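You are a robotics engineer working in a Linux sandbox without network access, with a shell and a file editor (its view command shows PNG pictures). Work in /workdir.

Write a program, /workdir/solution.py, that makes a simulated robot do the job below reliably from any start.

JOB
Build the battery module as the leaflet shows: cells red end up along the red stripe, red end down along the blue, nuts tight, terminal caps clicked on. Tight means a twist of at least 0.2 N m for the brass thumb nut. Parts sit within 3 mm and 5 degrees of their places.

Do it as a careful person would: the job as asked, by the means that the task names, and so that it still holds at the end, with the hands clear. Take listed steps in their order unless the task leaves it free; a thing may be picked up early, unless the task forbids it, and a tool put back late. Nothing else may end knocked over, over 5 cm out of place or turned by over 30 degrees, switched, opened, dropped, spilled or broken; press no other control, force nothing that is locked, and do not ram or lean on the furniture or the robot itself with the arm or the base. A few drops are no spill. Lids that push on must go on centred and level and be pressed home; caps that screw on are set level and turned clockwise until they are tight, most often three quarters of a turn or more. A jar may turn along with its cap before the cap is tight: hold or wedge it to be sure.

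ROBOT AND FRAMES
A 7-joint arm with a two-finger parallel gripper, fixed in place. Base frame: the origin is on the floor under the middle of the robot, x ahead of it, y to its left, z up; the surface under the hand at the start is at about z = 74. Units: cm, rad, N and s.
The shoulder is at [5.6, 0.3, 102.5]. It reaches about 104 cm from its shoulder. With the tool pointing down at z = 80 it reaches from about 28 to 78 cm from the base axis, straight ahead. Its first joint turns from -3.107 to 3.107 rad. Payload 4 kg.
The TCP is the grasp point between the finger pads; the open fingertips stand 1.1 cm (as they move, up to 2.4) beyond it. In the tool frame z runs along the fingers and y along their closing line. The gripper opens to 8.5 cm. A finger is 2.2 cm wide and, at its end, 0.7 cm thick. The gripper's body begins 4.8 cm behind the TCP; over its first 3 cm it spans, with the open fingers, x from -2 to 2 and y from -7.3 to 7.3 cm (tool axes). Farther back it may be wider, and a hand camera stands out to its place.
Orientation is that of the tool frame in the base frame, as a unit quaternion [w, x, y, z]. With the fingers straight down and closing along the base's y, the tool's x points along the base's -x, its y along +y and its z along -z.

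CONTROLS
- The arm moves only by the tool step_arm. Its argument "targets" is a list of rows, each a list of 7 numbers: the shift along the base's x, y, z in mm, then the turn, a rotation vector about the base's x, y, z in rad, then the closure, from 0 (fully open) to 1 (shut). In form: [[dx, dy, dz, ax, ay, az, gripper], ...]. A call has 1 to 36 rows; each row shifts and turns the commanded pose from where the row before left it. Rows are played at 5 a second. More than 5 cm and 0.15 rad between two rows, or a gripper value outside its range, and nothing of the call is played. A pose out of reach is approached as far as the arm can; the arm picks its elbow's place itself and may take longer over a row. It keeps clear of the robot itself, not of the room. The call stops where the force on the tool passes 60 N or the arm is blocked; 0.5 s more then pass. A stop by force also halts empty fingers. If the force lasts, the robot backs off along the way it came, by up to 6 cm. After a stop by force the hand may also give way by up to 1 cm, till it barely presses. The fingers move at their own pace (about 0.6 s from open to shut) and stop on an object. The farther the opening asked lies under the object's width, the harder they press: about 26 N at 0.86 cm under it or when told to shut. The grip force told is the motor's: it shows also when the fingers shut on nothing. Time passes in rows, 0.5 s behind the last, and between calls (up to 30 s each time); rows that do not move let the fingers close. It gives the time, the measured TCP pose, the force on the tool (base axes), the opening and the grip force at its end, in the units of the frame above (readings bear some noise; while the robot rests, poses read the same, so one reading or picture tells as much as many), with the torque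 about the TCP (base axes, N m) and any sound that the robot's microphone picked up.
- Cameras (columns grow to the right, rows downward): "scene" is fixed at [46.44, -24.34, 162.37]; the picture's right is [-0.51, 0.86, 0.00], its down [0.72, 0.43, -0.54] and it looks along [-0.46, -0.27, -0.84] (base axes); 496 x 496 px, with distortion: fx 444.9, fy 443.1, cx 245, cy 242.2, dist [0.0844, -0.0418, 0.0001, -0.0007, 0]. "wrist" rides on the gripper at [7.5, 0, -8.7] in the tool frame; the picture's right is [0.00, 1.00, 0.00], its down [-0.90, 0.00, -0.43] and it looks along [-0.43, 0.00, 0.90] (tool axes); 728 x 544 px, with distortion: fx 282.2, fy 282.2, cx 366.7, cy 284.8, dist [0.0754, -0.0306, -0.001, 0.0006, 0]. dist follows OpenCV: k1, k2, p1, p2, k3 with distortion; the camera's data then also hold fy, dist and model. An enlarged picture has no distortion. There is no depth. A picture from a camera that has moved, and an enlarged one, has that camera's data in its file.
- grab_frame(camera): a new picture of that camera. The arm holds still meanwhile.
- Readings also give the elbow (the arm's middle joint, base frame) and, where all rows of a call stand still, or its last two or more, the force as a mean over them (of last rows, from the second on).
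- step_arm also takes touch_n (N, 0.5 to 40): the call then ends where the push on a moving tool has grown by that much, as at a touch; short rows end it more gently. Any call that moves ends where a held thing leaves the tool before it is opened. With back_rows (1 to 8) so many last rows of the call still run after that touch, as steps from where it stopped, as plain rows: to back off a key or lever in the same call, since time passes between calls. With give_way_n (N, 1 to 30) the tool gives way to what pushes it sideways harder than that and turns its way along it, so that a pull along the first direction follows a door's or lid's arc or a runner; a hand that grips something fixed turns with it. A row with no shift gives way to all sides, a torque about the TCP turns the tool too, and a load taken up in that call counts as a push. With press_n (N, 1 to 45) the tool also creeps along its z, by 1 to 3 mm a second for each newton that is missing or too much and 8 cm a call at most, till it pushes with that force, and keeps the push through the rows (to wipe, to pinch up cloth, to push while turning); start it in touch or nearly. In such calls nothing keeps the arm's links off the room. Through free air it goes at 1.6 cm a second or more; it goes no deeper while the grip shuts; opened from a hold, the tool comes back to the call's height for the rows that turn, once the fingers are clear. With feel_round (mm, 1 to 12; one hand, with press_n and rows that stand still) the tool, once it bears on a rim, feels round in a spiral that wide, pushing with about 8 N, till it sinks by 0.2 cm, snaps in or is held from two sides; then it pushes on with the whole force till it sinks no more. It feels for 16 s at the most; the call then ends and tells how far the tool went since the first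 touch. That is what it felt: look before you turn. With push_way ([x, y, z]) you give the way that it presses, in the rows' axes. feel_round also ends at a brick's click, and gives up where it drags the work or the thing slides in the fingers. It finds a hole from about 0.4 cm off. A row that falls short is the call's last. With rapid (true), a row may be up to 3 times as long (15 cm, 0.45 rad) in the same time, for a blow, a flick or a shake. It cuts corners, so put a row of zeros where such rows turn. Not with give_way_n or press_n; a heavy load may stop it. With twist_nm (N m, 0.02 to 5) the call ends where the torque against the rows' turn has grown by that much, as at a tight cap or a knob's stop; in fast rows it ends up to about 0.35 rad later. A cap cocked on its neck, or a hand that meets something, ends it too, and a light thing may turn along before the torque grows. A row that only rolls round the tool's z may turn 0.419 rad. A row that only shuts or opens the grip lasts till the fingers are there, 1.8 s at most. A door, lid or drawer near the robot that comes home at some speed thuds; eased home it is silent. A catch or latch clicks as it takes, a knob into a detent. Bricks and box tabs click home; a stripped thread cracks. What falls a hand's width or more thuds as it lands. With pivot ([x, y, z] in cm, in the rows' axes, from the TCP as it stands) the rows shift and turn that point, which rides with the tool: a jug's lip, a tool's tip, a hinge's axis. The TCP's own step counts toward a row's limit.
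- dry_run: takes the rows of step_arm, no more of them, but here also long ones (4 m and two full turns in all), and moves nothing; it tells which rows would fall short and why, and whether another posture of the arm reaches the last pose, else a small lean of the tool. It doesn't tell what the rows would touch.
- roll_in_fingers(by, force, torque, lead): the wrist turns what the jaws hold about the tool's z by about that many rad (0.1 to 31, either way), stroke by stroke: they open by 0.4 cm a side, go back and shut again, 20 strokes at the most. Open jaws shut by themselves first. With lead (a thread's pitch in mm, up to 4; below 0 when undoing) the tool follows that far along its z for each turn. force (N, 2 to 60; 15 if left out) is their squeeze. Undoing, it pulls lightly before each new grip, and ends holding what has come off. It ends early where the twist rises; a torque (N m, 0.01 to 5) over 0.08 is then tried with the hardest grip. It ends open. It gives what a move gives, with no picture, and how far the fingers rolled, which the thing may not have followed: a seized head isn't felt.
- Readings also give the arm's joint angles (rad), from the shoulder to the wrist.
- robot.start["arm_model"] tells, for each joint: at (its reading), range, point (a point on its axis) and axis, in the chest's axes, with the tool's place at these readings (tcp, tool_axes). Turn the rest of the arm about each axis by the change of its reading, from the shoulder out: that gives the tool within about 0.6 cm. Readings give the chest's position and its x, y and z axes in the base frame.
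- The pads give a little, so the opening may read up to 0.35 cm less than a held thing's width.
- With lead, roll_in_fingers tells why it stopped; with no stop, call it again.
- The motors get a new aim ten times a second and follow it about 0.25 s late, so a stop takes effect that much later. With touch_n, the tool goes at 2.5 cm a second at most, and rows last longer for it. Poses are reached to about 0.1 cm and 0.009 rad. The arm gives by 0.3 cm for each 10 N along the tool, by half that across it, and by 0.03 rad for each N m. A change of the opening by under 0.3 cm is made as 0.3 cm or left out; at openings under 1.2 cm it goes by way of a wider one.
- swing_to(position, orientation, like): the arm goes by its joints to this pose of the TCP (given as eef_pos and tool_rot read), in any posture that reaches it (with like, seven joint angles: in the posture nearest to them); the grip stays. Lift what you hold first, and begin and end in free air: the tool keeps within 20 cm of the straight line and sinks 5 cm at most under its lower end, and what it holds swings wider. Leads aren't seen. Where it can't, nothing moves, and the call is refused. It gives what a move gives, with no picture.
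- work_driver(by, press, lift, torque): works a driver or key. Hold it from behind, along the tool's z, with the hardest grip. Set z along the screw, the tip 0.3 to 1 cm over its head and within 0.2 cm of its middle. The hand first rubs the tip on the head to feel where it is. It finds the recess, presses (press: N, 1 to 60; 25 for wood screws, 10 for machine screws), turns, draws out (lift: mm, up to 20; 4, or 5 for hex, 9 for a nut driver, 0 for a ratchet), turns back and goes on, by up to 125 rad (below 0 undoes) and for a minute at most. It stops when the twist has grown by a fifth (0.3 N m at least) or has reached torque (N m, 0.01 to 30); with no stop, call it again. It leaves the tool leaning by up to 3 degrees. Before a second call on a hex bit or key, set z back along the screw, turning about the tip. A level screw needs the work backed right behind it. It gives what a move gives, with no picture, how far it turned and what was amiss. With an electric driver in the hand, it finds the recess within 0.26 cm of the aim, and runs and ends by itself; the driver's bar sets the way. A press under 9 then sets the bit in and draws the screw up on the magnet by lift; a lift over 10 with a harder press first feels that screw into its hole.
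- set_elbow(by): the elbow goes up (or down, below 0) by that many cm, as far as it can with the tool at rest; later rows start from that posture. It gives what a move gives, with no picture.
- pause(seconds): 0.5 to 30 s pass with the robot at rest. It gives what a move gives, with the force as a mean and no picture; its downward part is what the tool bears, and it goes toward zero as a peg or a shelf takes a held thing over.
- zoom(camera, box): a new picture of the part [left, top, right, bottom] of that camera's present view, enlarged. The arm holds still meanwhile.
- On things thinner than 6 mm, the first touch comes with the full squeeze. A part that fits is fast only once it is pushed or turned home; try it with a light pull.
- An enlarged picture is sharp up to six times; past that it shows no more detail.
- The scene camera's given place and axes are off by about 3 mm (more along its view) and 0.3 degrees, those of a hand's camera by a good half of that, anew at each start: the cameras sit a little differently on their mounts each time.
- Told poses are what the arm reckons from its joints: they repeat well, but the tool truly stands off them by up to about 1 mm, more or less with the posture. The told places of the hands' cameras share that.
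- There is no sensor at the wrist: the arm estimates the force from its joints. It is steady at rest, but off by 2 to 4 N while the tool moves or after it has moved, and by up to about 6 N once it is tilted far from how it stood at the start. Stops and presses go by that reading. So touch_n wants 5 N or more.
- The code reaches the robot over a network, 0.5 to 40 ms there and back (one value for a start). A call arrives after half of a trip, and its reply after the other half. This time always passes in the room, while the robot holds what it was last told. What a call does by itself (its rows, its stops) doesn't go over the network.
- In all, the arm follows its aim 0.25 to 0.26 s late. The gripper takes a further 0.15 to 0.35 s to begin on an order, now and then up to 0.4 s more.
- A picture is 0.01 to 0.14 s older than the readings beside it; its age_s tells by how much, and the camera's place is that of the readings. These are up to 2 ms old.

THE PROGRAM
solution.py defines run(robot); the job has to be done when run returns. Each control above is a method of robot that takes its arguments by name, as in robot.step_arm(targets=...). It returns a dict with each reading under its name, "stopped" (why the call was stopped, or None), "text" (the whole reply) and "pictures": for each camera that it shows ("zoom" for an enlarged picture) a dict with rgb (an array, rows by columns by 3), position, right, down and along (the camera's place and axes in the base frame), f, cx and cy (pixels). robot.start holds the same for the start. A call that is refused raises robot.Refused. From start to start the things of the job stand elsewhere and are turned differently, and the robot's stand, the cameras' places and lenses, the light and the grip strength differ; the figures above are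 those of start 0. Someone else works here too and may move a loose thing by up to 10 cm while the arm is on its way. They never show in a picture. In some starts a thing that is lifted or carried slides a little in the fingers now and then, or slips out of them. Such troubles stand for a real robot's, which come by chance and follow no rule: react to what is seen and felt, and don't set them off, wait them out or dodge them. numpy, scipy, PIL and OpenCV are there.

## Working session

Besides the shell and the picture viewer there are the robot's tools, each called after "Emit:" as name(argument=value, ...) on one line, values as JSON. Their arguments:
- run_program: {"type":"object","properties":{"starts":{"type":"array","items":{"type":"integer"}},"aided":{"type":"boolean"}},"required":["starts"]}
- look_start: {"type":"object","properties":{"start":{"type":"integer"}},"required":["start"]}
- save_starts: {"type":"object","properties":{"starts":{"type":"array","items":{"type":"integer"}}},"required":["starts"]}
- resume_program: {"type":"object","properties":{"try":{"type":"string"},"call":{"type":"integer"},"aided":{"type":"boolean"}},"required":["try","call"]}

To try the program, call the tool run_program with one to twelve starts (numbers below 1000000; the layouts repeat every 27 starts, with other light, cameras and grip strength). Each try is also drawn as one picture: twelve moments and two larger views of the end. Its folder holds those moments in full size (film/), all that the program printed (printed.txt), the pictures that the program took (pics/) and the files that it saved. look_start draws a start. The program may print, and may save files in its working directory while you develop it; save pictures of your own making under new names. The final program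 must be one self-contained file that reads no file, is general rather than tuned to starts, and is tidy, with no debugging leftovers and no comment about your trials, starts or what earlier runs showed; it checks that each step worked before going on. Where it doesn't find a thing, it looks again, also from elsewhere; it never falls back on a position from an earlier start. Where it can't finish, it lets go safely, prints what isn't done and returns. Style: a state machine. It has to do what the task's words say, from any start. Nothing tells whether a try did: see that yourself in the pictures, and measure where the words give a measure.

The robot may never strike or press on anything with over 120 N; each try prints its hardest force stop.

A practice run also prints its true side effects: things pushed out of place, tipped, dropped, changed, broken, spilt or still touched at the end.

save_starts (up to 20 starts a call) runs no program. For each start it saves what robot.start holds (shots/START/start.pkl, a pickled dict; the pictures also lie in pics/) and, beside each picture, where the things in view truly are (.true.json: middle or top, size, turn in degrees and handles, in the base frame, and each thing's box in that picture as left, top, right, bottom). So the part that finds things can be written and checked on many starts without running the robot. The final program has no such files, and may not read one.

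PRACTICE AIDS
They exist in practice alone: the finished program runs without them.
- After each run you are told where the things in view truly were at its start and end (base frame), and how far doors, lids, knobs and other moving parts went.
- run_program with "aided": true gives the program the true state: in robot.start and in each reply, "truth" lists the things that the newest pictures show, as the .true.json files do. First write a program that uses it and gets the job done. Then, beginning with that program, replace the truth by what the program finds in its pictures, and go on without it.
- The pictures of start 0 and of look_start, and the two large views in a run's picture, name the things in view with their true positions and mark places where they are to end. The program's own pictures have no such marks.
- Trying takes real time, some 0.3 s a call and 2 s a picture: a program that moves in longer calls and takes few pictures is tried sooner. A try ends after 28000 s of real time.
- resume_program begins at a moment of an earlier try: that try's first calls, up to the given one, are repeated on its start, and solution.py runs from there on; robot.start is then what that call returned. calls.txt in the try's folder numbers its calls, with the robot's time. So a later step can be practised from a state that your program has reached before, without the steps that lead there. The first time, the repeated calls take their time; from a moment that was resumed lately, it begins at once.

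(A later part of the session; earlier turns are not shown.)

```bash
cd /workdir; cat src/40_world.py
```

```text
# ---------------------------------------------------------------- what lies where

SHOULDER = np.array([6.0, 0.0, 102.5])
OWN_SPACE = 45.0            # radius round the shoulder in which nothing stands but the table
SEARCH_ORDER = (['leaflet'], ['base'], ['frame', 'clamp'], ['tray'], ['cell'], ['cooler', 'bar'], ['nut'],
                ['red cap'], ['rack'], ['black cap'])


def reach_of(point):
    return float(np.hypot(point[0] - SHOULDER[0], point[1] - SHOULDER[1]))


def bearing_of(point):
    return float(np.arctan2(point[1] - SHOULDER[1], point[0] - SHOULDER[0]))


def outward(point):
    return unit((point - SHOULDER) * (1, 1, 0))


def convincing(colour, fit):
    return colour > 0.65 and fit.support > 0.3 and colour + fit.support > 1.28


@dataclass(eq=False)
class Thing:
    name: str
    pose: np.ndarray
    warmth: float = 0.0         # how coppery it has looked
    merit: float = 0.0          # how well it matched when last seen
    sharpness: float = 0.0      # pixels per cm of the picture that it was last measured in
    showing: float = 0.0        # how well it matches in the newest picture
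    askew: bool = False         # it is in none of its usual resting poses
    sure: bool = False          # its attitude is beyond doubt

    @property
    def kind(self):
        return KINDS[self.name]

    @property
    def solids(self):
        return self.kind.shape.solids.moved(self.pose)

    @property
    def skin(self):
        return carry(self.pose, self.kind.shape.skin)

    @property
    def middle(self):
        return carry(self.pose, self.kind.shape.solids.poses[0, :3, 3])


class Ground:
    """A map of the table's top, in squares of 1 cm. Walls and clutter lie outside of what it knows."""
    CORNER = np.array([-80, -85])

    def __init__(self):
        self.grid = lattice(np.arange(175) + self.CORNER[0], np.arange(171) + self.CORNER[1], TABLE).reshape(171, 175, 3)
        self.bare = np.zeros(self.grid.shape[:2], bool)
        self.inland = self.beyond = None

    @staticmethod
    def depths(mask):
        return cv2.distanceTransform(mask.astype(np.uint8), cv2.DIST_L2, 5)

    def update(self, view, solids):
        pixels = view.project(self.grid)
        seen = view.lookup(view.clear & ~view.cover(solids, 0.8), pixels)
        seen &= np.linalg.norm(self.grid[..., :2] - view.eye[:2], axis=2) < 1.3 * (view.eye[2] - TABLE)
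        self.bare[seen] = view.lookup(cv2.dilate(view.colours['table'], np.ones((3, 3))), pixels)[seen] > 0.4
        top = (self.bare | (solids.gap(self.grid, 3.0) < 3.0)).astype(np.uint8)
        top = cv2.morphologyEx(top, cv2.MORPH_CLOSE, np.ones((11, 11), np.uint8)) > 0
        self.inland = self.depths(top)
        self.beyond = self.depths(~top & (np.linalg.norm(self.grid[..., :2] - SHOULDER[:2], axis=2) > OWN_SPACE))

    def values(self, image, points):
        x, y = np.clip(np.rint(np.reshape(points, (-1, 3))[:, :2] - self.CORNER), 0, (174, 170)).astype(int).T
        return image[y, x]

    def margin(self, points):
        """How far the points are from the edge of the known table top."""
        return self.values(self.inland, points)

    def overhang(self, points):
        """How far the points stand out over what is not known to be free."""
        return float(self.values(self.beyond, points).max())

    def bare_spots(self, vacated):
        """Places on the table, and the radius of bare table round each; the vacated solids count as gone."""
        room = self.depths(self.bare | (vacated.gap(self.grid, 3.0) < 2.0))
        return self.grid[room > 2], room[room > 2]


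class World:
    """The things on the table, kept up to date from pictures."""

    def __init__(self):
        self.ground = Ground()
        self.things = []            # all that is on the table, the base included
        self.mounted = []           # parts of the module, with poses in the base's frame
        self.held = None
        self.wanted = None          # name of the kind of part that is sought in every attitude
        self.hints = []             # poses near which a part of that kind may have come to rest
        self.mirages = []           # places at which one only seemed to be

    def all(self, name):
        return [thing for thing in self.things if thing.name == name]

    def one(self, name):
        return next(iter(self.all(name)), None)

    def expected(self, name):
        """How many things of a kind should be on the table."""
        return KINDS[name].count - sum(thing.name == name for thing in self.mounted + [self.held] if thing)

    def missing(self, name):
        return max(0, self.expected(name) - len(self.all(name)))

    def unsure(self):
        return [thing for thing in self.all(self.wanted) if not thing.sure]

    def drop(self, things):
        self.things = [thing for thing in self.things if thing not in things]

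    def shape_of(self, thing):
        """The thing's shape; that of the base includes what is mounted on it."""
        if thing.name != 'base' or not self.mounted:
            return thing.kind.shape
        shape = Shape()
        shape.include(thing.kind.shape, np.eye(4))
        for part in self.mounted:
            shape.include(part.kind.shape, part.pose)
        return shape

    def pieces(self):
        """All things and mounted parts, each where it is in the room."""
        parts = [Thing(part.name, base.pose @ part.pose) for base in self.all('base') for part in self.mounted]
        return self.things + parts + ([self.held] if self.held else [])

    def solids(self, but=()):
        return sum((piece.solids for piece in self.pieces() if piece not in but), Solids())

    def surroundings(self, thing):
        """The solids of all that is not the thing, or mounted on it."""
        others = self.things + [self.held] if thing.name == 'base' else self.pieces()
        return sum((other.solids for other in others if other and other is not thing), Solids())

    # ---- one thing

    def measure(self, view, thing, slack, blockers, either_way=True):
        """Fits a thing near its pose. It rests on the table, unless it is askew or on the rack."""
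        axes, spin = np.eye(3), min(0.1, 0.4 * slack / thing.kind.radius ** 0.5) if thing.kind.span else 0
        if thing.askew:
            axes, spin = view.axes_toward(thing.middle), 0.5 * min(slack, 0.5) / thing.solids.halves.max() ** 0.5
            sigma = [0.5 * slack, 0.5 * slack, 1.4 * slack, spin, spin, spin]
        elif thing.name in ('frame', 'clamp'):
            sigma = [slack, slack, slack, 0.25 * slack, 0.15 * slack, spin]
        else:
            sigma = [slack, slack, 0, 0, 0, 0.2 * slack if abs(thing.pose[2, 2]) < 0.5 else spin]
        starts = [thing.pose] + ([thing.pose @ at(yaw=np.pi)] if thing.name == 'bar' and either_way else [])
        fits = [fit_edges(view, self.shape_of(thing), start, np.array(sigma), blockers, axes=axes) for start in starts]
        return max(fits, key=lambda fit: fit.support)

    @staticmethod
    def note_warmth(view, bar, T):
        spots = view.project(carry(T, bar.kind.shape.patches[0][1]))
        warmth = view.lookup(view.colours['warmth'], spots)[view.lookup(view.clear, spots)]
        if len(warmth) > 8:
            bar.warmth = max(bar.warmth, float(np.percentile(warmth, 70)))

    def telling(self, view, thing):
        """Mask of the pixels in which no other known thing has the colour of this one."""
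        others = [piece for piece in self.pieces() if piece is not thing]
        patches = [(carry(other.pose, points), colour in HUES[thing.name]) for other in others
                   for colour, points, beside in other.kind.shape.patches if not beside and 'not ' not in colour]
        alike = np.zeros(view.clear.shape, np.uint8)
        margin = lattice((-0.6, 0.6), (-0.6, 0.6), (-0.8, 0.1))
        for points, matches in sorted(patches, key=lambda patch: round(patch[0][:, 2].mean(), 1)):
            view.fill(alike, (points[:, None] + margin * matches).reshape(-1, 3), matches)
        twins = sum((other.solids for other in others if other.name in (thing.name, 'leaflet')), Solids())
        return view.clear & (alike == 0) & ~view.cover(twins, 0.1)

    def judge(self, view, thing, T, known=None):
        """Colour score of a thing at a pose, and the share of it that is in sight."""
        others = self.solids(but=[thing])
        if known is None:
            known = self.telling(view, thing) if thing.askew else view.clear & ~view.cover(others, 0.1)
        ground = 'not ' + HUES[thing.name][0] if thing.askew else None
        (score,), (share,) = colour_score(view, thing.kind.shape, T, known, ground, others)
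        return score, share

    def confirm(self, view, thing):
        """Measures a thing anew. True: it is there; False: it is gone; None: the picture leaves a doubt."""
        score, share = self.judge(view, thing, thing.pose)
        thing.showing = 0.0
        if share < 0.35:
            return None
        fit = self.measure(view, thing, 0.35, self.surroundings(thing), either_way=not thing.askew)
        fitted, _ = self.judge(view, thing, fit.pose)
        sharpness = view.sharpness(thing.middle) * fit.share
        if convincing(fitted, fit):
            if thing.name == 'bar':
                self.note_warmth(view, thing, fit.pose)
            thing.showing = fitted + fit.support + 0.4 * share
            thing.merit = max(thing.merit, thing.showing)
            moved = distance(fit.pose[:3, 3], thing.pose[:3, 3]) > 0.4 and fitted > score + 0.05
            if moved or sharpness > 0.7 * thing.sharpness:
                thing.pose, thing.sharpness = fit.pose, sharpness
            return True if fit.support > 0.72 or thing.name in ('cell', 'base') else None
        colour, telling = max(score, fitted), sharpness > min(10.0, 0.7 * thing.sharpness)
        gone = colour < 0.3 or (telling and fit.support < 0.7 and (colour < 0.5 or fit.support < 0.25))
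        return False if share > 0.5 and gone else None

    def plausible(self, thing):
        if thing.name == 'leaflet':
            return reach_of(thing.pose[:3, 3]) > 65 and thing.pose[:3, 1] @ outward(thing.pose[:3, 3]) > 0.8
        if thing.name == self.wanted and any(distance(thing.middle, place) < 1.5 for place in self.mirages):
            return False
        if not thing.askew:
            return True
        height = thing.skin[:, 2].min() - TABLE
        twins = [other for other in self.pieces() if other.name == thing.name]
        return (height > -0.6 and min(height, self.solids().gap(thing.skin).min()) < 0.9
                and all(distance(thing.middle, twin.middle) > 1.3 for twin in twins))

    def accept(self, view, thing, fit, known=None):
        """Rates a newly fitted thing. Tells whether it matches well enough."""
        thing.pose = fit.pose
        if fit.support < 0.3 or not self.plausible(thing):
            return False
        score, share = self.judge(view, thing, fit.pose, known)
        thing.merit = score + fit.support + 0.4 * share - 0.1 * thing.askew
        thing.sharpness, thing.showing = view.sharpness(thing.middle) * fit.share, fit.support
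        if thing.name == 'bar':
            self.note_warmth(view, thing, fit.pose)
        return convincing(score, fit) and share > (0.25 if thing.name in ('leaflet', 'rack') else 0.45)

    # ---- the whole picture

    @staticmethod
    def table_region(view):
        """Mask of the table top within the arm's working range."""
        table = ((view.colours['table'] > 0.6) & view.clear).astype(np.uint8)
        table = cv2.morphologyEx(table, cv2.MORPH_OPEN, np.ones((9, 9), np.uint8))
        region = np.zeros_like(table)
        if table.any():
            cv2.fillConvexPoly(region, cv2.convexHull(cv2.findNonZero(table)), 1)
        v, u = np.nonzero(region)
        region[v, u] = np.linalg.norm(view.on_plane(np.c_[u, v], TABLE)[:, :2] - SHOULDER[:2], axis=1) < 104
        return (region > 0) & view.clear

    def seek(self, view, name, region):
        """Things in their usual resting poses that match where the picture shows something unknown."""
        kind, tray, solids = KINDS[name], self.one('tray'), self.solids()
        known = view.clear & ~view.cover(solids, 0.1)
        starts = [start for rest in kind.rests
                  for start in proposals(view, kind, rest, region & known, known, 2 * self.missing(name) + 1)]
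        if name == 'cell' and tray:
            holes = [tray.pose @ at(x, y, 0.4) for x, y in TRAY_HOLES]
            starts = [start for start in starts if tray.solids.gap(carry(start, UP * 3.25) - UP * 2) > 0]
            starts += [hole @ rest for hole in holes for rest in (UPRIGHT, RED_END_DOWN)
                       if all(distance(cell.middle[:2], hole[:2, 3]) > 1.5 for cell in self.all('cell'))]
        things = [Thing(name, start) for start in starts]
        return [thing for thing in things
                if self.accept(view, thing, self.measure(view, thing, 0.8 if name == 'frame' else 0.25, solids), known)]

    def seek_strays(self, view, region, hints, close=False):
        """Parts of the wanted kind that match in any attitude, also on top of other things."""
        name, solids = self.wanted, self.solids()
        known = self.telling(view, Thing(name, np.eye(4)))
        starts = stray_proposals(view, KINDS[name], HUES[name][0], solids, region, known, 30 if close else 6, close)
        found = []
        for start, slack in [(start, 0.5) for start in starts] + [(hint, slack) for hint in hints for slack in (0.4, 1.5)]:
            thing = Thing(name, start, askew=True)
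            thing.pose = self.measure(view, thing, slack, solids).pose
            if self.accept(view, thing, self.measure(view, thing, 0.3, solids, either_way=False), known):
                found.append(thing)
        return found

    @staticmethod
    def same_place(view, a, b):
        if a.name == b.name == 'cell' and not (a.askew or b.askew):
            return distance(a.middle, b.middle) < 1.6
        covers = view.cover(a.solids), view.cover(b.solids)
        return (covers[0] & covers[1]).sum() > 0.4 * min(covers[0].sum(), covers[1].sum())

    def admit(self, view, old, new):
        """Takes in the best matches, as far as there are such parts and each has a place of its own."""
        kept = []
        for thing in sorted(old + new, key=lambda thing: -thing.merit):
            rivals = [other for other in kept if thing in new or other in new]
            if self.missing(thing.name) and not any(self.same_place(view, thing, other) for other in rivals):
                kept.append(thing)
                self.things.append(thing)

    def update(self, view):
        """Checks what is known against a picture and takes in what is new.

        Things that the picture leaves in doubt compete with what is found in it.
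        """
        doubted = []
        for thing in list(self.things):
            there = self.confirm(view, thing)
            if there is False:
                self.things.remove(thing)
            elif there is None and not (thing.askew and thing.sure):
                doubted.append(thing)
        region = self.table_region(view)
        for names in SEARCH_ORDER:
            old = [thing for thing in doubted if thing.name in names]
            self.drop(old)
            new = [thing for name in filter(self.expected, names) for thing in self.seek(view, name, region)]
            for thing in old:
                near = [other for other in new if other.name == thing.name and distance(other.middle, thing.middle) < 14]
                thing.merit -= 0.3 if any(other.merit > thing.showing + 0.1 for other in near) else 0.01
                for other in near:
                    if distance(other.middle, thing.middle) < 1.5 and other.pose[:3, 2] @ thing.pose[:3, 2] > 0.9:
                        other.warmth, other.sure = max(other.warmth, thing.warmth), thing.sure
            old += [thing for thing in self.things if thing.name in names]
            self.drop(old)
            self.admit(view, old, new)
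        if self.wanted and (self.missing(self.wanted) or self.unsure()):
            old = self.unsure()
            self.drop(old)
            self.admit(view, old, self.seek_strays(view, region, self.hints))
        self.ground.update(view, self.solids())

    def pinpoint(self, view, thing):
        """Settles in an enlarged picture how an unsure part lies, or that it is not there."""
        self.things.remove(thing)
        found = self.seek(view, thing.name, view.clear) + self.seek_strays(view, view.clear, [thing.pose] + self.hints, True)
        best = max(found, key=lambda other: other.merit, default=None)
        if best and best.showing > 0.45:
            best.sure, best.warmth = True, max(best.warmth, thing.warmth)
            self.things.append(best)
        else:
            self.mirages.append(thing.middle)
```

```bash
cd /workdir; cat src/50_arm.py
```

```text
# ---------------------------------------------------------------- the arm

UPPER_ARM, FOREARM, HAND_LENGTH = 42.07, 31.44, 30.95
STRETCH = 72.0              # farthest distance of the wrist from the shoulder that is used
SAFE_HEIGHT = 11.5          # above all the parts


class Setback(Exception):
    """A step has not gone as planned."""


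def pointing_down(yaw, tilt=0.0, roll=0.0):
    """Tool axes with the camera's side toward yaw; tilt lifts that side, roll lifts one finger."""
    return (at(yaw=yaw) @ about_x(np.pi) @ about_y(tilt) @ about_x(roll))[:3, :3]


def polar(reach, bearing, z):
    return np.array([SHOULDER[0] + reach * np.cos(bearing), SHOULDER[1] + reach * np.sin(bearing), z])


def wrist_of(T):
    return T[:3, 3] - HAND_LENGTH * T[:3, 2]


def strain(T, stretch=STRETCH):
    """How awkward a tool pose is for the arm with its elbow up; infinite where it can't be taken."""
    span = wrist_of(T) - SHOULDER
    length = np.linalg.norm(span)
    if not 24 < length <= stretch or np.hypot(span[0], span[1]) < 20:
        return np.inf
    left = unit(np.cross(UP, span))
    droop = np.arccos((length ** 2 + FOREARM ** 2 - UPPER_ARM ** 2) / (2 * length * FOREARM))
    forearm = turn(left * droop) @ span / length
    hinge = unit(np.cross(forearm, T[:3, 2]))
    bend = angle_between(forearm, T[:3, 2])
    twist = angle_between(-hinge, T[:3, 1])
    margins = np.array([bend - 0.2, 1.99 - bend, hinge @ left + 0.3, 2.75 - twist])
    if margins.min() < 0:
        return np.inf
    return 0.05 * twist ** 2 + 0.15 * max(0.0, length - 70) ** 2 + 20 * (np.maximum(0.2 - margins, 0) ** 2).sum()


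def within_reach(T):
    """The pose, drawn toward the robot as far as needed."""
    span = wrist_of(T) - SHOULDER
    flat = np.hypot(span[0], span[1])
    excess = max(0.0, flat - np.sqrt(max((STRETCH - 0.02) ** 2 - span[2] ** 2, 400)))
    return shifted(T, -excess * span * (1, 1, 0) / flat)


def arm_coordinates(T):
    """Reach, bearing, height, lean (2) and yaw; the last three are relative to the bearing."""
    bearing = bearing_of(T[:3, 3])
    axes = turn(-bearing * UP) @ T[:3, :3]
    lean = shortest_turn(-UP, axes[:, 2])
    return np.array([reach_of(T[:3, 3]), bearing, T[2, 3], lean[0], lean[1], yaw_of(turn(-lean) @ axes)])


def arm_pose(coordinates):
    reach, bearing, z, lean_x, lean_y, yaw = coordinates
    return pose(polar(reach, bearing, z), turn(bearing * UP) @ turn([lean_x, lean_y, 0]) @ pointing_down(yaw))


def sweep(start, end, pace=4.0):
    """Poses from start (left out) to end on an arc round the robot, easing in and out."""
    a, b = arm_coordinates(start), arm_coordinates(end)
    change = b - a
    length = np.linalg.norm(change[:3] * (1, max(a[0], b[0]), 1))
    angle = abs(change[1] + change[5]) + np.hypot(change[3], change[4]) + abs(change[1]) * np.hypot(a[3], a[4])
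    count = int(np.ceil(1.3 * max(length / pace, angle / 0.135, 0.1)))
    share = np.arange(1, count + 1) / count
    share -= 0.3 * np.sin(2 * np.pi * share) / (2 * np.pi)
    return [within_reach(arm_pose(a + s * change)) for s in share[:-1]] + [end]


def line(start, end, pace=3.0):
    """Poses from start (left out) to end on a straight line."""
    count = int(np.ceil(max(distance(start[:3, 3], end[:3, 3]) / pace, lean_between(start, end) / 0.13, 0.1)))
    return [blend(start, end, share) for share in np.arange(1, count + 1) / count]


class Arm:
    """The readings scatter a little, so moves are reckoned from the aim: the pose that the arm was sent to."""

    def __init__(self, robot):
        self.robot = robot
        self.reading = robot.start
        self.aim = self.pose
        self.closure = float(np.clip(1 - self.opening / FULL_OPENING, 0, 1))
        self.wound = False          # whether the wrist and the elbow may have left their usual posture

    @property
    def pose(self):
        w, x, y, z = self.reading['tool_rot']
        return pose(self.reading['eef_pos'], Rotation.from_quat([x, y, z, w]).as_matrix())

    @property
    def opening(self):
        return float(self.reading['grip_width'])

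    @property
    def text(self):
        return self.reading['text'].lower()

    @property
    def snapped(self):
        return re.search(r'heard:.*(snap|click)', self.text) is not None

    def solids(self):
        return hand_in_sight(self.opening).moved(self.pose)

    def note(self, reading):
        """Takes in the reply to a move whose end the robot chose."""
        self.reading = reading
        self.aim = self.pose

    def ask_opening(self, opening):
        """Sets the opening for the moves that follow."""
        self.closure = float(np.clip(1 - opening / FULL_OPENING, 0, 1))

    def play(self, poses, **options):
        """Moves through the poses. Returns why the arm stopped early, or None."""
        stations = [self.aim]
        for goal in poses:
            stations += line(stations[-1], goal, 4.8)
        for first in range(0, len(stations) - 1, 36):
            batch = stations[first:first + 37]
            rows = [[*map(float, 10 * (b[:3, 3] - a[:3, 3])), *map(float, turn_vector(b[:3, :3] @ a[:3, :3].T)), self.closure]
                    for a, b in zip(batch, batch[1:])]
            self.reading, self.aim = self.robot.step_arm(targets=rows, **options), batch[-1]
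            if self.reading['stopped'] or options.keys() - {'touch_n'}:
                self.aim = self.pose
            if self.reading['stopped']:
                return self.reading['stopped']
        return None

    def follow(self, poses, tolerance=0.2):
        """Moves through free air, and takes out what the arm then stands off the last pose."""
        goal = poses[-1]
        for _ in range(4):
            stop = self.play(poses)
            if stop:
                raise Setback(stop)
            self.aim = blend(self.aim, self.pose, 0.5 if distance(goal[:3, 3], self.pose[:3, 3]) < 0.25 else 1.0)
            miss, lean = distance(self.aim[:3, 3], goal[:3, 3]), lean_between(self.aim, goal)
            if miss < tolerance and lean < 0.003 + 0.03 * tolerance:
                return
            poses = [goal]
        if miss > 1.5 or lean > 0.15:
            self.wound = True
            raise Setback('the arm does not get there')

    def go(self, goal, tolerance=0.2, pace=3.0):
        """Moves through free air in a straight line."""
        self.follow(line(self.aim, goal, pace), tolerance)

    def feel(self, goal, force, pace=0.5, **options):
        """Moves in a line until the goal or a touch. Tells whether it touched."""
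        stop = self.play(line(self.aim, goal, pace), touch_n=force, **options)
        if stop and 'force' not in stop:
            raise Setback(stop)
        return bool(stop)

    def feel_round(self, force):
        """Feels in a spiral for the hole under the held part, and presses it in."""
        self.play([self.aim], press_n=force, feel_round=3, push_way=[0, 0, -1])

    def grip(self, opening):
        self.ask_opening(opening)
        self.play([self.aim] * 2)

    def roll(self, angle, **options):
        """Turns a nut down its thread, stroke by stroke. Returns how far the fingers rolled."""
        self.note(self.robot.roll_in_fingers(by=float(angle), force=15, lead=1.0, **options))
        self.ask_opening(self.opening)
        self.wound = True
        return float(re.search(r'fingers rolled: (\S+)', self.text).group(1))

    def unwind(self):
        """Turns the wrist toward the middle of its range and lifts the elbow. The TCP stays where it is."""
        twist = self.reading['joint angles'][6]
        self.play([self.aim @ at(yaw=share * (twist - np.clip(twist, -1.2, 1.2))) for share in (0.5, 1.0)])
        self.note(self.robot.set_elbow(by=30))
        self.wound = False

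    def swing(self, goal):
        """Goes to a pose by the joints, into the posture with the elbow up."""
        x, y, z, w = map(float, Rotation.from_matrix(goal[:3, :3]).as_quat())
        self.note(self.robot.swing_to(position=goal[:3, 3].tolist(), orientation=[w, x, y, z],
                                      like=[bearing_of(goal[:3, 3]), 0.1, 0, 1.4, 0, 1.9, 0]))


class Eye:
    """The camera on the wrist."""

    def __init__(self, robot, arm):
        self.robot, self.arm = robot, arm
        self.lens = robot.start['pictures']['wrist']
        self.mount = inverse(arm.pose) @ View(self.lens).told
        self.correction = np.eye(4)

    def wide(self):
        picture = self.robot.grab_frame(camera='wrist')['pictures']['wrist']
        return View(picture, self.correction, self.arm.solids())

    def close_up(self, points):
        """An enlarged picture of the points' surroundings."""
        lens, size = self.lens, np.array(self.lens['rgb'].shape[1::-1], float)
        local = carry(inverse(self.arm.pose @ self.mount @ self.correction), points)
        flat = local[:, :2] / np.maximum(local[:, 2:], 1.0)
        stretch = 1 + lens['dist'][0] * np.minimum((flat ** 2).sum(1, keepdims=True), 1.0)
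        pixels = np.clip(lens['f'] * flat * stretch + (lens['cx'], lens['cy']), 0, size)
        low, high = pixels.min(0), pixels.max(0)
        half = size / 2 * np.clip(((high - low) / size).max() + 0.03, 0.36, 0.9)
        middle = np.clip((low + high) / 2, half, size - half)
        box = [int(round(value)) for value in (*(middle - half), *(middle + half))]
        picture = self.robot.zoom(camera='wrist', box=box)['pictures']['zoom']
        return View(picture, self.correction, self.arm.solids())
```

```bash
cd /workdir; cat src/60_plan.py
```

```text
# ---------------------------------------------------------------- grips and ways

@dataclass(frozen=True)
class Hold:
    """How an upright part is taken."""
    centre: tuple           # the point of the part that comes between the pads
    lowest: float           # how far down the fingertips may go, from the part's underside
    width: float
    is_round: bool
    lift: float = 3.5       # how far it has to rise straight up


HOLDS = {
    'base': Hold((0, 0, 2.6), 1.5, 6.2, False, 0.5),
    'cooler': Hold((0, 0, 1.6), 0.6, 1.6, False),
    'cell': Hold((0, 0, 5.8), 4.95, 1.8, True, 7.2),
    'frame': Hold((0, 0, 2.2), 1.25, 1.7, True),
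    'bar': Hold((2.6, 0, 1.1), 0.5, 1.2, True),
    'clamp': Hold((0, 0, 0.45), 0.0, 5.4, False),
    'nut': Hold((0, 0, 0.9), 0.25, 2.6, True),
    'red cap': Hold((0, 0, 0.9), 0.25, 1.5, True),
    'black cap': Hold((0, 0, 0.9), 0.25, 1.5, True),
}
YAWS = np.arange(24) * np.pi / 12
SLANT = np.radians(35)      # between the fingers and a part that is to be turned over
RAKE_OPENING = 6.0
RAKE_GAP = 0.5              # between the fingers and the plate as they come down behind it
WRIST_SKIN = (palm_solids() + wrist_solids()).skin(1.6)


@dataclass
class Grip:
    tool: np.ndarray        # where the tool goes to take the part
    in_hand: np.ndarray     # the part's pose in the tool's frame once it is held
    centre: np.ndarray      # the point between the pads, in the part's frame
    width: float
    lift: float
    cost: float
    opening: float = 0.0


@dataclass
class Plan:
    thing: Thing
    grip: Grip
    goal: np.ndarray        # where the part is to go: in the base's frame if it is mounted
    mounts: bool
    cost: float


@functools.lru_cache(maxsize=None)
def hand_skin(opening):
    return finger_solids(opening).skin(0.45), np.vstack([knuckle_solids(opening).skin(1.1), WRIST_SKIN])


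def upright_grips(thing, tilts=(0, 0.1, -0.1, 0.2, -0.2, 0.33, -0.33, 0.47, 0.6), rolls=(0, 0.1, -0.1, 0.2, -0.2, 0.3, -0.3)):
    """Grips from above on a standing part, leaning more or less."""
    hold = HOLDS[thing.name]
    frame = thing.pose @ RED_END_DOWN if thing.name == 'cell' and thing.pose[2, 2] < 0 else thing.pose
    centre = np.array(hold.centre, float)

    def tool(yaw, tilt, roll):
        axes = pointing_down(yaw, tilt, roll)
        tip_height = hold.lowest + 1.1 * abs(np.sin(tilt)) + (hold.width / 2 + 0.3) * abs(np.sin(roll))
        beyond = (centre[2] - tip_height) / -axes[2, 2]
        return frame @ pose(centre + axes[:, 2] * (beyond - tip_depth(hold.width)), axes)

    rolls = [0] if hold.is_round else [roll for roll in rolls if abs(roll) * hold.width < 0.7]
    return [Grip(tool(yaw, tilt, roll), inverse(tool(yaw, tilt, 0)) @ thing.pose,
                 carry(inverse(thing.pose) @ frame, centre), hold.width, hold.lift,
                 4 * abs(tilt) + 0.3 * (tilt < 0) + 12 * abs(roll))
            for tilt in tilts for roll in rolls for yaw in (YAWS if hold.is_round else (0, np.pi))]


def slanting_grips(thing, end):
    """Grips on a round part from beyond one of its ends (1: top, -1: bottom), for a quarter turn."""
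    radius, half_length = thing.kind.shape.solids.halves[0, [0, 2]]
    along = -end * thing.pose[:3, 2]
    if abs(along[2]) > 0.7:
        acrosses = [unit(np.cross(along, (np.cos(yaw), np.sin(yaw), 0))) for yaw in YAWS]
    else:
        acrosses = [unit(np.cross(np.cross(along, -UP), along))]
    grips = []
    for across in acrosses:
        z, x = np.cos(SLANT) * along + np.sin(SLANT) * across, np.sin(SLANT) * along - np.cos(SLANT) * across
        depth = min(3.0, 2 * half_length - 0.7)
        tip = thing.middle + along * (depth - half_length) + across * (radius - 0.16 - 1.1 * np.cos(SLANT))
        tool = pose(tip - z * tip_depth(2 * radius), np.column_stack([x, np.cross(z, x), z]))
        centre = carry(inverse(thing.pose), thing.middle + along * (max(depth - 0.85, 0.3) - half_length))
        grips.append(Grip(tool, inverse(tool) @ thing.pose, centre, 2 * radius, HOLDS[thing.name].lift, 0.0))
    return grips


def lying_grips(thing):
    """Grips from above across a round part that lies on its side."""
    radius = thing.kind.shape.solids.halves[0, 0]
    heading = np.arctan2(thing.pose[1, 2], thing.pose[0, 2])
    grips = []
    for yaw, tilt in itertools.product((heading, heading + np.pi), (0, 0.25, 0.5)):
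        axes = pointing_down(yaw, tilt)
        beyond = (radius - 0.16 - 1.1 * np.sin(tilt)) / np.cos(tilt)
        tool = pose(thing.middle + axes[:, 2] * (beyond - tip_depth(2 * radius)), axes)
        grips.append(Grip(tool, inverse(tool) @ thing.pose, carry(inverse(thing.pose), thing.middle),
                          2 * radius, 3.5, 4 * tilt))
    return grips


class Planner:
    def __init__(self, world, arm):
        self.world, self.arm = world, arm
        self.shunned = []           # tool poses at which the present step has gone wrong

    def effort(self, tool, rise):
        """Cost of coming down to a tool pose from so far above."""
        failures = sum(distance(T[:2, 3], tool[:2, 3]) < 1.5 and lean_between(T, tool) < 0.15 for T in self.shunned)
        return max(strain(tool), strain(shifted(tool, UP * rise))) + 0.7 * failures

    def hand_room(self, tool, opening, solids):
        """Least gap between the hand and the table or the solids; the hand's upper part wants more."""
        fingers, upper = (carry(tool, points) for points in hand_skin(round(opening, 1)))
        table = self.world.table
        if fingers[:, 2].min() < table + 0.05:
            return -1.0
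        return min(solids.gap(fingers, 2.0).min(), solids.gap(upper, 2.4).min() - 0.4, upper[:, 2].min() - table - 0.2)

    @staticmethod
    def crowding(room):
        return np.inf if room < 0.08 else 0.5 / (room + 0.15)

    def usable(self, thing, grips):
        """The grips that the arm can take without touching anything else, the cheapest first."""
        others = self.world.solids(but=[thing])
        for grip in grips:
            grip.cost += self.effort(grip.tool, grip.lift)
        queue = sorted((grip for grip in grips if np.isfinite(grip.cost)), key=lambda grip: grip.cost)
        for grip in queue:
            options = []
            for play, penalty in ((1.4, 0.0), (0.7, 0.5)):
                opening = grip.width + play
                tool = shifted(grip.tool, grip.tool[:3, 2] * min(0.0, tip_depth(grip.width) - tip_depth(opening)))
                options.append((self.crowding(self.hand_room(tool, opening, others)) + penalty, opening))
                if options[0][0] < 0.8:
                    break
            crowding, grip.opening = min(options)
            if np.isfinite(crowding):
                hidden = others.crossed(carry(thing.pose, thing.kind.shape.edges[::6, :3]), carry(grip.tool, CAMERA))
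                yield grip, grip.cost + crowding + 2.0 * hidden.mean() ** 2

    def mount(self, thing, step, grips):
        """The best grip and seat for mounting a part, or None."""
        base = self.world.one('base')
        others = self.world.solids(but=[thing])
        costs, best = {}, None
        for grip, cost in self.usable(thing, grips):
            if best and grip.cost + 0.4 > best.cost:
                break
            cost += 0.1 * lean_between(grip.tool, self.arm.pose)
            for seat in step.seats(thing):
                tool = base.pose @ seat @ inverse(grip.in_hand)
                key = np.round(tool, 2).tobytes()
                if key not in costs:
                    costs[key] = (self.effort(tool, SAFE_HEIGHT - 0.7 - step.place[2])
                                  + step.preference(inverse(base.pose) @ tool))
                    if np.isfinite(costs[key]):
                        costs[key] += self.crowding(self.hand_room(tool, grip.width + 0.5, others))
                total = cost + costs[key]
                if np.isfinite(total) and (best is None or total < best.cost):
                    best = Plan(thing, grip, seat, True, total)
        return best

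    def free_spots(self, thing, most=12):
        """Places on the bare table, well within reach, with room round them."""
        world = self.world
        spots = world.bare_spots(but=thing)
        spots = spots[[36 < reach_of(spot) < 64 for spot in spots]]
        if not len(spots):
            return []
        others = world.solids(but=[thing])
        room = np.minimum(spots[:, 2], others.gap(np.c_[spots[:, :2], np.full(len(spots), world.table + 0.2)], 14.0))
        merit = np.minimum(room, thing.kind.radius + 10) - 0.1 * np.linalg.norm(spots[:, :2] - thing.middle[:2], axis=1)
        merit[room < min(thing.kind.radius, 4.0) + 2.5] = -np.inf
        chosen = []
        while len(chosen) < most and np.isfinite(merit.max()):
            chosen.append(spots[np.argmax(merit), :2])
            merit[np.linalg.norm(spots[:, :2] - chosen[-1], axis=1) < 5] = -np.inf
        return chosen

    def ease(self, thing, grips):
        """Cost of the best of these grips; infinite if none can be taken."""
        return next((cost for _, cost in self.usable(thing, grips)), np.inf)

    def placing(self, thing, grip, attitude, follow_up):
        """The best plan for setting down a part that is held with this grip, or None.

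        attitude is 1 for upright, -1 for upside down and 0 for lying. follow_up gives
        the cost of going on with the part from the place that it is imagined at.
        """
        others = self.world.solids(but=[thing])
        skin = thing.kind.shape.solids.skin(0.8)
        slope = np.arctan2(grip.in_hand[0, 2], grip.in_hand[2, 2])
        tilt = min((wrap(side * np.arccos(-attitude) - slope) for side in (1, -1)), key=abs)
        plans = []
        for spot in self.free_spots(thing):
            options = []
            for yaw in bearing_of(spot) + YAWS:
                part = pose(axes=pointing_down(yaw, tilt) @ grip.in_hand[:3, :3])
                points = carry(part, skin)
                part[:3, 3] = (*(spot - points[:, :2].mean(0)), self.world.table - points[:, 2].min())
                tool = part @ inverse(grip.in_hand)
                options.append((self.effort(tool, 8), tool, part))
            for effort, tool, part in sorted(options, key=lambda option: option[0]):
                if (effort < 3 and others.gap(carry(part, skin)).min() > 1.5
                        and self.hand_room(tool, grip.width + 1.0, others) > 0.6):
                    cost = effort + self.supposing(thing, part, follow_up)
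                    if np.isfinite(cost):
                        plans.append(Plan(thing, grip, part, False, cost))
                    if cost < 0.7 or len(plans) >= 12:
                        return min(plans, key=lambda plan: plan.cost)
        return min(plans, key=lambda plan: plan.cost, default=None)

    def relocate(self, thing, grips, attitude, follow_up):
        """A plan that takes a part with one of these grips and sets it down elsewhere, or None."""
        options = [(grip, cost + 0.1 * lean_between(grip.tool, self.arm.pose))
                   for grip, cost in itertools.islice(self.usable(thing, grips), 8)]
        for grip, cost in sorted(options, key=lambda option: option[1])[:3]:
            plan = self.placing(thing, grip, attitude, follow_up)
            if plan:
                plan.cost += cost + 5
                return plan
        return None

    def raking(self, plate):
        """Tool poses that hook the fingertips behind a far plate and draw it within reach, or None."""
        outward = plate.pose[:3, 1] * np.sign(plate.pose[:2, 1] @ (plate.pose[:2, 3] - SHOULDER[:2]))
        outward = unit(outward * (1, 1, 0))
        rack = self.world.one('rack')
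        others, obstacles = self.world.solids(but=[plate]), self.world.solids(but=[plate, rack])
        draws = []
        for draw in np.arange(1.0, 12.0):
            nearer = shifted(plate.pose, -outward * draw)
            falls_off = rack and plate.pose[2, 3] > self.world.table + 0.6 and (rack.middle - nearer[:3, 3]) @ outward > 6
            if falls_off or obstacles.gap(carry(nearer, border(17.6, 5.4, 0.6, 0.6)[0])).min() < 0.5:
                break
            ease = self.supposing(plate, nearer, lambda: self.ease(plate, upright_grips(plate)))
            draws.append((max(ease, 1.2), draw if np.isfinite(ease) else -draw))
        for tilt in np.arange(0.3, 1.15, 0.05) if draws else ():
            axes = pointing_down(np.arctan2(outward[1], outward[0]), tilt)
            corner = plate.pose[:3, 3] + outward * (2.7 + 0.65 * np.tan(tilt) + RAKE_GAP) + UP * 0.15
            hook = pose(corner - axes @ (-1.1, 0, tip_depth(RAKE_OPENING)), axes)
            if max(strain(hook), strain(shifted(hook, UP * 4))) < 0.6 and self.hand_room(hook, RAKE_OPENING, others) > 0.1:
                return hook, shifted(hook, -outward * (abs(min(draws)[1]) + RAKE_GAP))
        return None

    @staticmethod
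    def supposing(thing, T, test):
        """The outcome of a test with the thing imagined at another pose."""
        present, thing.pose = thing.pose, T
        try:
            return test()
        finally:
            thing.pose = present

    def site_ok(self, T, slack=0.0):
        """Whether all steps can be done on a base that stands there."""
        posts = carry(T, [(POST_X, 0, 0), (-POST_X, 0, 0)])
        sockets = carry(T, [(x, y, 0) for x, y in SOCKETS])
        if max(map(reach_of, posts)) > 69.6 + slack or max(map(reach_of, sockets)) > 68.4 + slack:
            return False
        if reach_of(T[:3, 3]) < 40 - slack:
            return False
        leaflet = self.world.one('leaflet')
        swept = np.vstack([circle(*post[:2], self.world.table + 19.5, 10.7, 24) for post in posts])
        return leaflet is None or leaflet.solids.gap(swept).min() > 1.0 - 6 * slack

    def new_site(self, base):
        """Grip, goal and height for sliding or carrying the base to where it can be worked on, or None."""
        others = self.world.solids(but=[base])
        rim = border(19.6, 10.0, (0.15, 1.2), 0.6)[0]
        inward = -unit((base.pose[:3, 3] - SHOULDER) * (1, 1, 0))
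        moves = sorted(itertools.product(np.arange(0, 26, 1.5), np.arange(-15, 16, 1.5), np.arange(-4, 5) * 0.2),
                       key=lambda move: np.hypot(move[0], move[1]) + 9 * abs(move[2]))
        goals = [pose(base.pose[:3, 3] + ahead * inward + aside * np.cross(UP, inward), turn(UP * spin) @ base.pose[:3, :3])
                 for ahead, aside, spin in moves]
        goals = [goal for goal in goals if self.site_ok(shifted(goal, -0.6 * inward))
                 and others.gap(carry(goal, rim)).min() > 1.6 and others.gap(carry(goal, lattice(spread(8, 17), spread(4, 9), 0.2))).min() > 0.5]
        grips = [grip for grip, _ in self.usable(base, upright_grips(base, tilts=(0, 0.1, -0.1, 0.2, 0.3)))]
        for height, goal, grip in itertools.product((0.0, 3.8, 7.6), goals, grips[:3]):
            way = np.array([shifted(T, UP * height) for T in line(base.pose, goal, 1.0)])
            if (np.isfinite(strain(way[-1] @ inverse(grip.in_hand)))
                    and others.gap(np.vstack([carry(T, rim) for T in way]), 1.0).min() > 0.5):
                return grip, goal, height
        return None

    def way(self, start, goal, opening, load):
        """Poses that lead from start to goal above the things on the table; load is held, in the tool's frame."""
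        others = self.world.solids(but=[self.world.held])
        points = np.vstack([*hand_skin(round(opening, 1)), load])[::2]

        def room(poses):
            return others.gap(np.vstack([carry(T, points) for T in poses]), 1.5).min()

        def raised(T, height, inward):
            T = shifted(T, UP * max(0.0, self.world.table + height - carry(T, points)[:, 2].min()))
            return within_reach(shifted(T, -inward * unit((T[:3, 3] - SHOULDER) * (1, 1, 0))))

        wanted = min(0.8, room([start]), room([goal])) - 0.1
        short = distance(start[:3, 3], goal[:3, 3]) < 6 and lean_between(start, goal) < 0.45
        options = []
        for height, inward in [(0, 0)] * int(short) + [(8.3, 0), (SAFE_HEIGHT, 0), (SAFE_HEIGHT, 8), (15, 8), (15, 16), (28, 20)]:
            corners = [start, raised(start, height, 0), raised(start, height, inward),
                       raised(goal, height, inward), raised(goal, height, 0), goal]
            poses = [T for a, b in zip(corners, corners[1:]) if np.abs(a - b).max() > 1e-3 for T in sweep(a, b)] or [goal]
            options.append((room([T for a, b in zip([start] + poses, poses) for T in line(a, b, 1.5)]), poses))
            if options[-1][0] >= wanted:
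                return poses
        return max(options, key=lambda option: option[0])[1]
```

```bash
cd /workdir; head -300 src/70_job.py
```

```text
# ---------------------------------------------------------------- the leaflet's steps

@dataclass(frozen=True)
class Step:
    label: str
    name: str
    place: tuple            # of the middle of the part's underside, in the base's frame
    entry: float            # how far above its seat the part first meets the module
    yaw: float = 0.0
    red_up: bool = True
    copper: bool = False
    tightens: bool = False  # the nut is on its post already
    onward: float = 0.0     # the way along the base's x in which the row of cells grows

    def seats(self, thing):
        """The poses, in the base's frame, in which the part is rightly seated."""
        span = thing.kind.span
        yaws = YAWS if not span else [self.yaw] if self.name == 'bar' else [0, np.pi]
        return [at(*self.place, yaw) @ (UPRIGHT if self.red_up else RED_END_DOWN) for yaw in yaws]

    def preference(self, tool):
        """Extra cost of a tool pose in the base's frame."""
        if self.name == 'nut':
            return np.inf if tool[2, 2] > -0.9995 else 0.5 * (1 - tool[0, 0] * np.sign(self.place[0]))
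        if self.name in ('frame', 'bar'):
            return 0.6 * abs(tool[0, 0])
        return 3.0 * abs(tool[0, 1]) + 0.8 * (1 - self.onward * tool[0, 0]) if self.name == 'cell' else 0.0


def leaflet_steps(base):
    """The steps in the leaflet's order.

    Both nuts are run down before either is tightened: a lone tight nut would tip the clamp plate.
    """
    outward = np.sign(base[:2, 0] @ (base[:2, 3] - SHOULDER[:2])) or 1
    row = list(enumerate((x * outward for x in (-3.9, -1.3, 1.3, 3.9)), 1))
    return [Step('cooling plate', 'cooler', (0, 0, 3.6), 0.9),
            *(Step(f'cell {n} on the blue side', 'cell', (x, 1.8, 1.5), 2.1, red_up=False, onward=outward)
              for n, x in row),
            *(Step(f'cell {n} on the red side', 'cell', (x, -1.8, 1.5), 2.1, onward=outward) for n, x in row),
            Step('upper frame', 'frame', (0, 0, 7.0), 3.0),
            Step('copper bus bar', 'bar', (0, 1.8, 8.0), 0.2, yaw=np.pi, copper=True),
            Step('nickel bus bar', 'bar', (0, -1.8, 8.0), 0.2),
            Step('clamp plate', 'clamp', (0, 0, 8.3), 2.3),
            Step('first nut', 'nut', (POST_X, 0, 9.1), 0.9),
            Step('second nut', 'nut', (-POST_X, 0, 9.1), 0.9),
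            Step('tightening of the second nut', 'nut', (-POST_X, 0, 9.05), 0.9, tightens=True),
            Step('tightening of the first nut', 'nut', (POST_X, 0, 9.05), 0.9, tightens=True),
            Step('red cap', 'red cap', (2.6, -1.8, 9.55), 1.0),
            Step('black cap', 'black cap', (-2.6, 1.8, 9.55), 1.0)]


# ---------------------------------------------------------------- the state machine

COPPER_WARMTH = 0.35
NUT_TWIST = 0.32            # N m
RUN_DOWN = 27.0             # turn that takes a nut from the start of its thread to just above the plate
PATIENCE = 160              # states that one step may take; a setback counts as ten


class Job:
    """Each state is a method that returns the next state."""

    def __init__(self, robot):
        self.robot = robot
        self.arm = Arm(robot)
        self.eye = Eye(robot, self.arm)
        self.world = World()
        self.planner = Planner(self.world, self.arm)
        scene = View(robot.start['pictures']['scene'])
        self.bearing = bearing_of(scene.on_plane(scene.centre[None], NOMINAL_TABLE)[0])
        self.reset()

    def reset(self):
        self.steps = None
        self.plan = None
        self.in_hand = None         # pose of the held part in the tool's frame
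        self.site = None            # pose of the module as seen from where the hand is
        self.misses = 0             # tries at seating the held part
        self.patience = PATIENCE

    def run(self):
        state = self.survey
        while state:
            self.patience -= 1
            try:
                state = state() if self.patience > 0 else self.give_up()
            except (Setback, self.robot.Refused) as setback:
                print(f'Setback in {state.__name__}: {setback}')
                self.patience -= 10
                self.planner.shunned.append(self.arm.pose)
                state = self.recover

    @property
    def step(self):
        return self.steps[0]

    @property
    def base(self):
        if not self.world.one('base'):
            raise Setback('the base is not where it was')
        return self.world.one('base')

    # ---- moving and looking

    def carry_along(self):
        if self.world.held:
            self.world.held.pose = self.arm.pose @ self.in_hand

    def load(self):
        """Points on the held part, in the tool's frame."""
        held = self.world.held
        return carry(self.in_hand, held.kind.shape.solids.skin(0.6)) if held else np.zeros((0, 3))

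    def travel(self, goal):
        opening = max(self.arm.opening, FULL_OPENING * (1 - self.arm.closure))
        self.arm.follow(self.planner.way(self.arm.aim, goal, opening, self.load()))
        self.carry_along()

    def rise(self, height=SAFE_HEIGHT):
        """Goes straight up until the fingers and their load are at this height above the table."""
        arm = self.arm
        lowest = carry(arm.aim, np.vstack([*finger_solids(arm.opening).hulls(), self.load()]))[:, 2].min()
        if lowest < self.world.table + height:
            top = shifted(arm.aim, UP * (self.world.table + height - lowest))
            arm.follow([within_reach(T) for T in line(arm.aim, top)])
        self.carry_along()

    def withdraw(self, height=SAFE_HEIGHT):
        """Takes the empty hand up, opens it and looks down."""
        self.rise(height)
        if self.arm.wound:
            self.arm.unwind()
        self.arm.grip(FULL_OPENING)
        return self.look()

    def look(self):
        view = self.eye.wide()
        self.world.update(view)
        return view

    def look_from_above(self, tool):
        """Takes a picture from above a tool pose, unless the hand is there already. Tells whether it did."""
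        world = self.world
        above = within_reach(shifted(tool, UP * max(5.0, world.table + 10.8 - tool[2, 3])))
        while self.planner.hand_room(above, FULL_OPENING, world.solids()) < 0.7 and above[2, 3] < world.table + 25:
            above = within_reach(shifted(above, UP))
        if distance(above[:3, 3], self.arm.pose[:3, 3]) < 2.5 and lean_between(above, self.arm.pose) < 0.4:
            return False
        self.arm.ask_opening(FULL_OPENING)
        self.travel(above)
        self.look()
        return True

    def viewpoints(self):
        """Poses from which the table is seen, the likeliest first."""
        for reach, tilt, height, turns in ((44, 0.45, 34, (-0.33, 0.33)), (32, 0.2, 30, (0.3, -0.3)),
                                           (58, 0.4, 28, (-0.4, 0, 0.4)), (44, 0.4, 34, (1.0, -1.0, -1.7, 1.7))):
            for bearing in np.clip(self.bearing + np.array(turns), -3.0, 3.0):
                yield pose(polar(reach, bearing, self.world.table + height), pointing_down(bearing, tilt))

    def search(self, found, most=None):
        """Looks from one place after another until found() holds."""
        for viewpoint in itertools.islice(self.viewpoints(), most):
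            if found():
                break
            self.arm.ask_opening(FULL_OPENING)
            self.travel(viewpoint)
            self.look()
        return found()

    def locate_module(self, view):
        """Measures the module from where the hand is: the arm's reckoning is a little off in each posture."""
        fit = fit_edges(view, self.world.shape_of(self.base), self.base.pose,
                        np.array([0.08, 0.08, 0.04, 0.001, 0.001, 0.005]), self.world.solids(but=[self.base]))
        self.site = fit.pose if fit.support > 0.45 else self.base.pose

    # ---- getting ready

    def survey(self):
        self.arm.grip(FULL_OPENING)
        self.arm.swing(next(self.viewpoints()))
        self.search(lambda: not any(self.world.missing(name) for name in KINDS), most=4)
        if not self.search(lambda: self.world.one('base')):
            raise Setback('the base was not found')
        self.bearing = bearing_of(self.base.middle)
        return self.choose

    def move_base(self):
        """Draws the base to where the hand can stand upright over all of it."""
        base, arm = self.base, self.arm
        site = self.planner.new_site(base)
        if site is None:
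            raise Setback('there is no free place for the base')
        grip, goal, height = site
        if self.look_from_above(grip.tool):
            return self.choose
        self.reach_down(grip.tool, grip.opening, 1.5)
        self.squeeze(grip)
        try:
            arm.play([shifted(T, UP * height) @ inverse(grip.in_hand) for T in [base.pose] + line(base.pose, goal, 0.8)])
            if height:
                arm.feel(shifted(arm.aim, -UP * (height + 0.1)), 10)
            reached = arm.pose @ grip.in_hand
            base.pose, base.sharpness = at(*reached[:2, 3], self.world.table, yaw_of(reached)), 0.0
        finally:
            arm.grip(grip.opening)
        self.withdraw()
        return self.choose

    def calibrate(self):
        """Finds how the camera truly sits, from three views of the base."""
        base, views = self.base, []
        for turned in (-1.3, 0.0, 1.3):
            yaw = bearing_of(base.middle) + turned
            self.travel(within_reach(pose(base.pose[:3, 3] + UP * 15.5, pointing_down(yaw))))
            if not self.world.confirm(self.eye.wide(), base):
                raise Setback('the base is not where it was')
            views.append(self.eye.close_up(np.vstack(base.solids.hulls())))
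        for _ in range(2):
            fits = [fit_edges(view, base.kind.shape, base.pose, np.array([0.25, 0.25, 0.15, 0.004, 0.004, 0.02]),
                              self.world.solids(but=[base])) for view in views]
            if min(fit.support for fit in fits) < 0.5:
                raise Setback('the base was not seen well')
            correction, T = calibrate(views, fits, self.world.table)
            base.pose = at(*T[:2, 3], self.world.table, yaw_of(T))
        self.eye.correction = correction
        for thing in self.world.things:
            thing.sharpness = 0.0
        self.steps = leaflet_steps(base.pose)
        return self.choose

    # ---- choosing a part and a grip

    def suitable(self):
        """The loose parts that could serve the present step."""
        things = self.world.all(self.step.name)
        return [thing for thing in things if thing.warmth > COPPER_WARMTH] if self.step.copper else things

    def plan_for(self, thing):
        """What to do next with this part: mount it, turn it or bring it nearer."""
        planner, step = self.planner, self.step
        end = 1 if step.red_up else -1

        def mounting():
            plan = planner.mount(thing, step, upright_grips(thing))
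            return plan.cost if plan else np.inf

        def standing_up():
            return planner.ease(thing, slanting_grips(thing, end))

        def taking():
            return planner.ease(thing, upright_grips(thing, tilts=(0,)))

        attitude = round(thing.pose[2, 2])
        if attitude == end:
            return (planner.mount(thing, step, upright_grips(thing))
                    or planner.relocate(thing, upright_grips(thing), end, mounting))
        if attitude == -end:
            return (planner.relocate(thing, slanting_grips(thing, -end), 0, standing_up)
                    or planner.relocate(thing, upright_grips(thing), -end, taking))
        return (planner.relocate(thing, slanting_grips(thing, end), end, taking)
                or planner.relocate(thing, lying_grips(thing), 0, standing_up))

    def best_plan(self):
        """Of the parts that need least turning, the plan for the one that is easiest to take."""
        end = 1 if self.step.red_up else -1
        for attitude in (end, 0, -end):
            things = [thing for thing in self.suitable() if round(thing.pose[2, 2]) == attitude]
            things.sort(key=lambda thing: -self.world.solids(but=[thing]).gap(thing.middle + UP, 8.0))
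            plans = list(itertools.islice(filter(None, map(self.plan_for, things)), 3 if attitude == end else 1))
            if plans:
                return min(plans, key=lambda plan: plan.cost)
        return None

    def choose(self):
        if self.steps == []:
            return self.finish
        if not self.search(lambda: self.world.one('base')):
            raise Setback('the base was not found')
        if not self.planner.site_ok(self.base.pose, 0.4 if self.steps else 0.0):
            return self.move_base
        if self.steps is None:
            return self.calibrate
        if self.step.tightens:
            return self.tighten
        if not self.search(self.suitable):
            raise Setback(f'the part for the {self.step.label} was not found')
        self.plan = self.best_plan()
        if self.plan:
            return self.take
        if self.step.name == 'clamp':
            return self.rake
        raise Setback(f'no grip was found for the {self.step.label}')

    # ---- taking a part

    def reach_down(self, tool, opening, clear=4.5):
```

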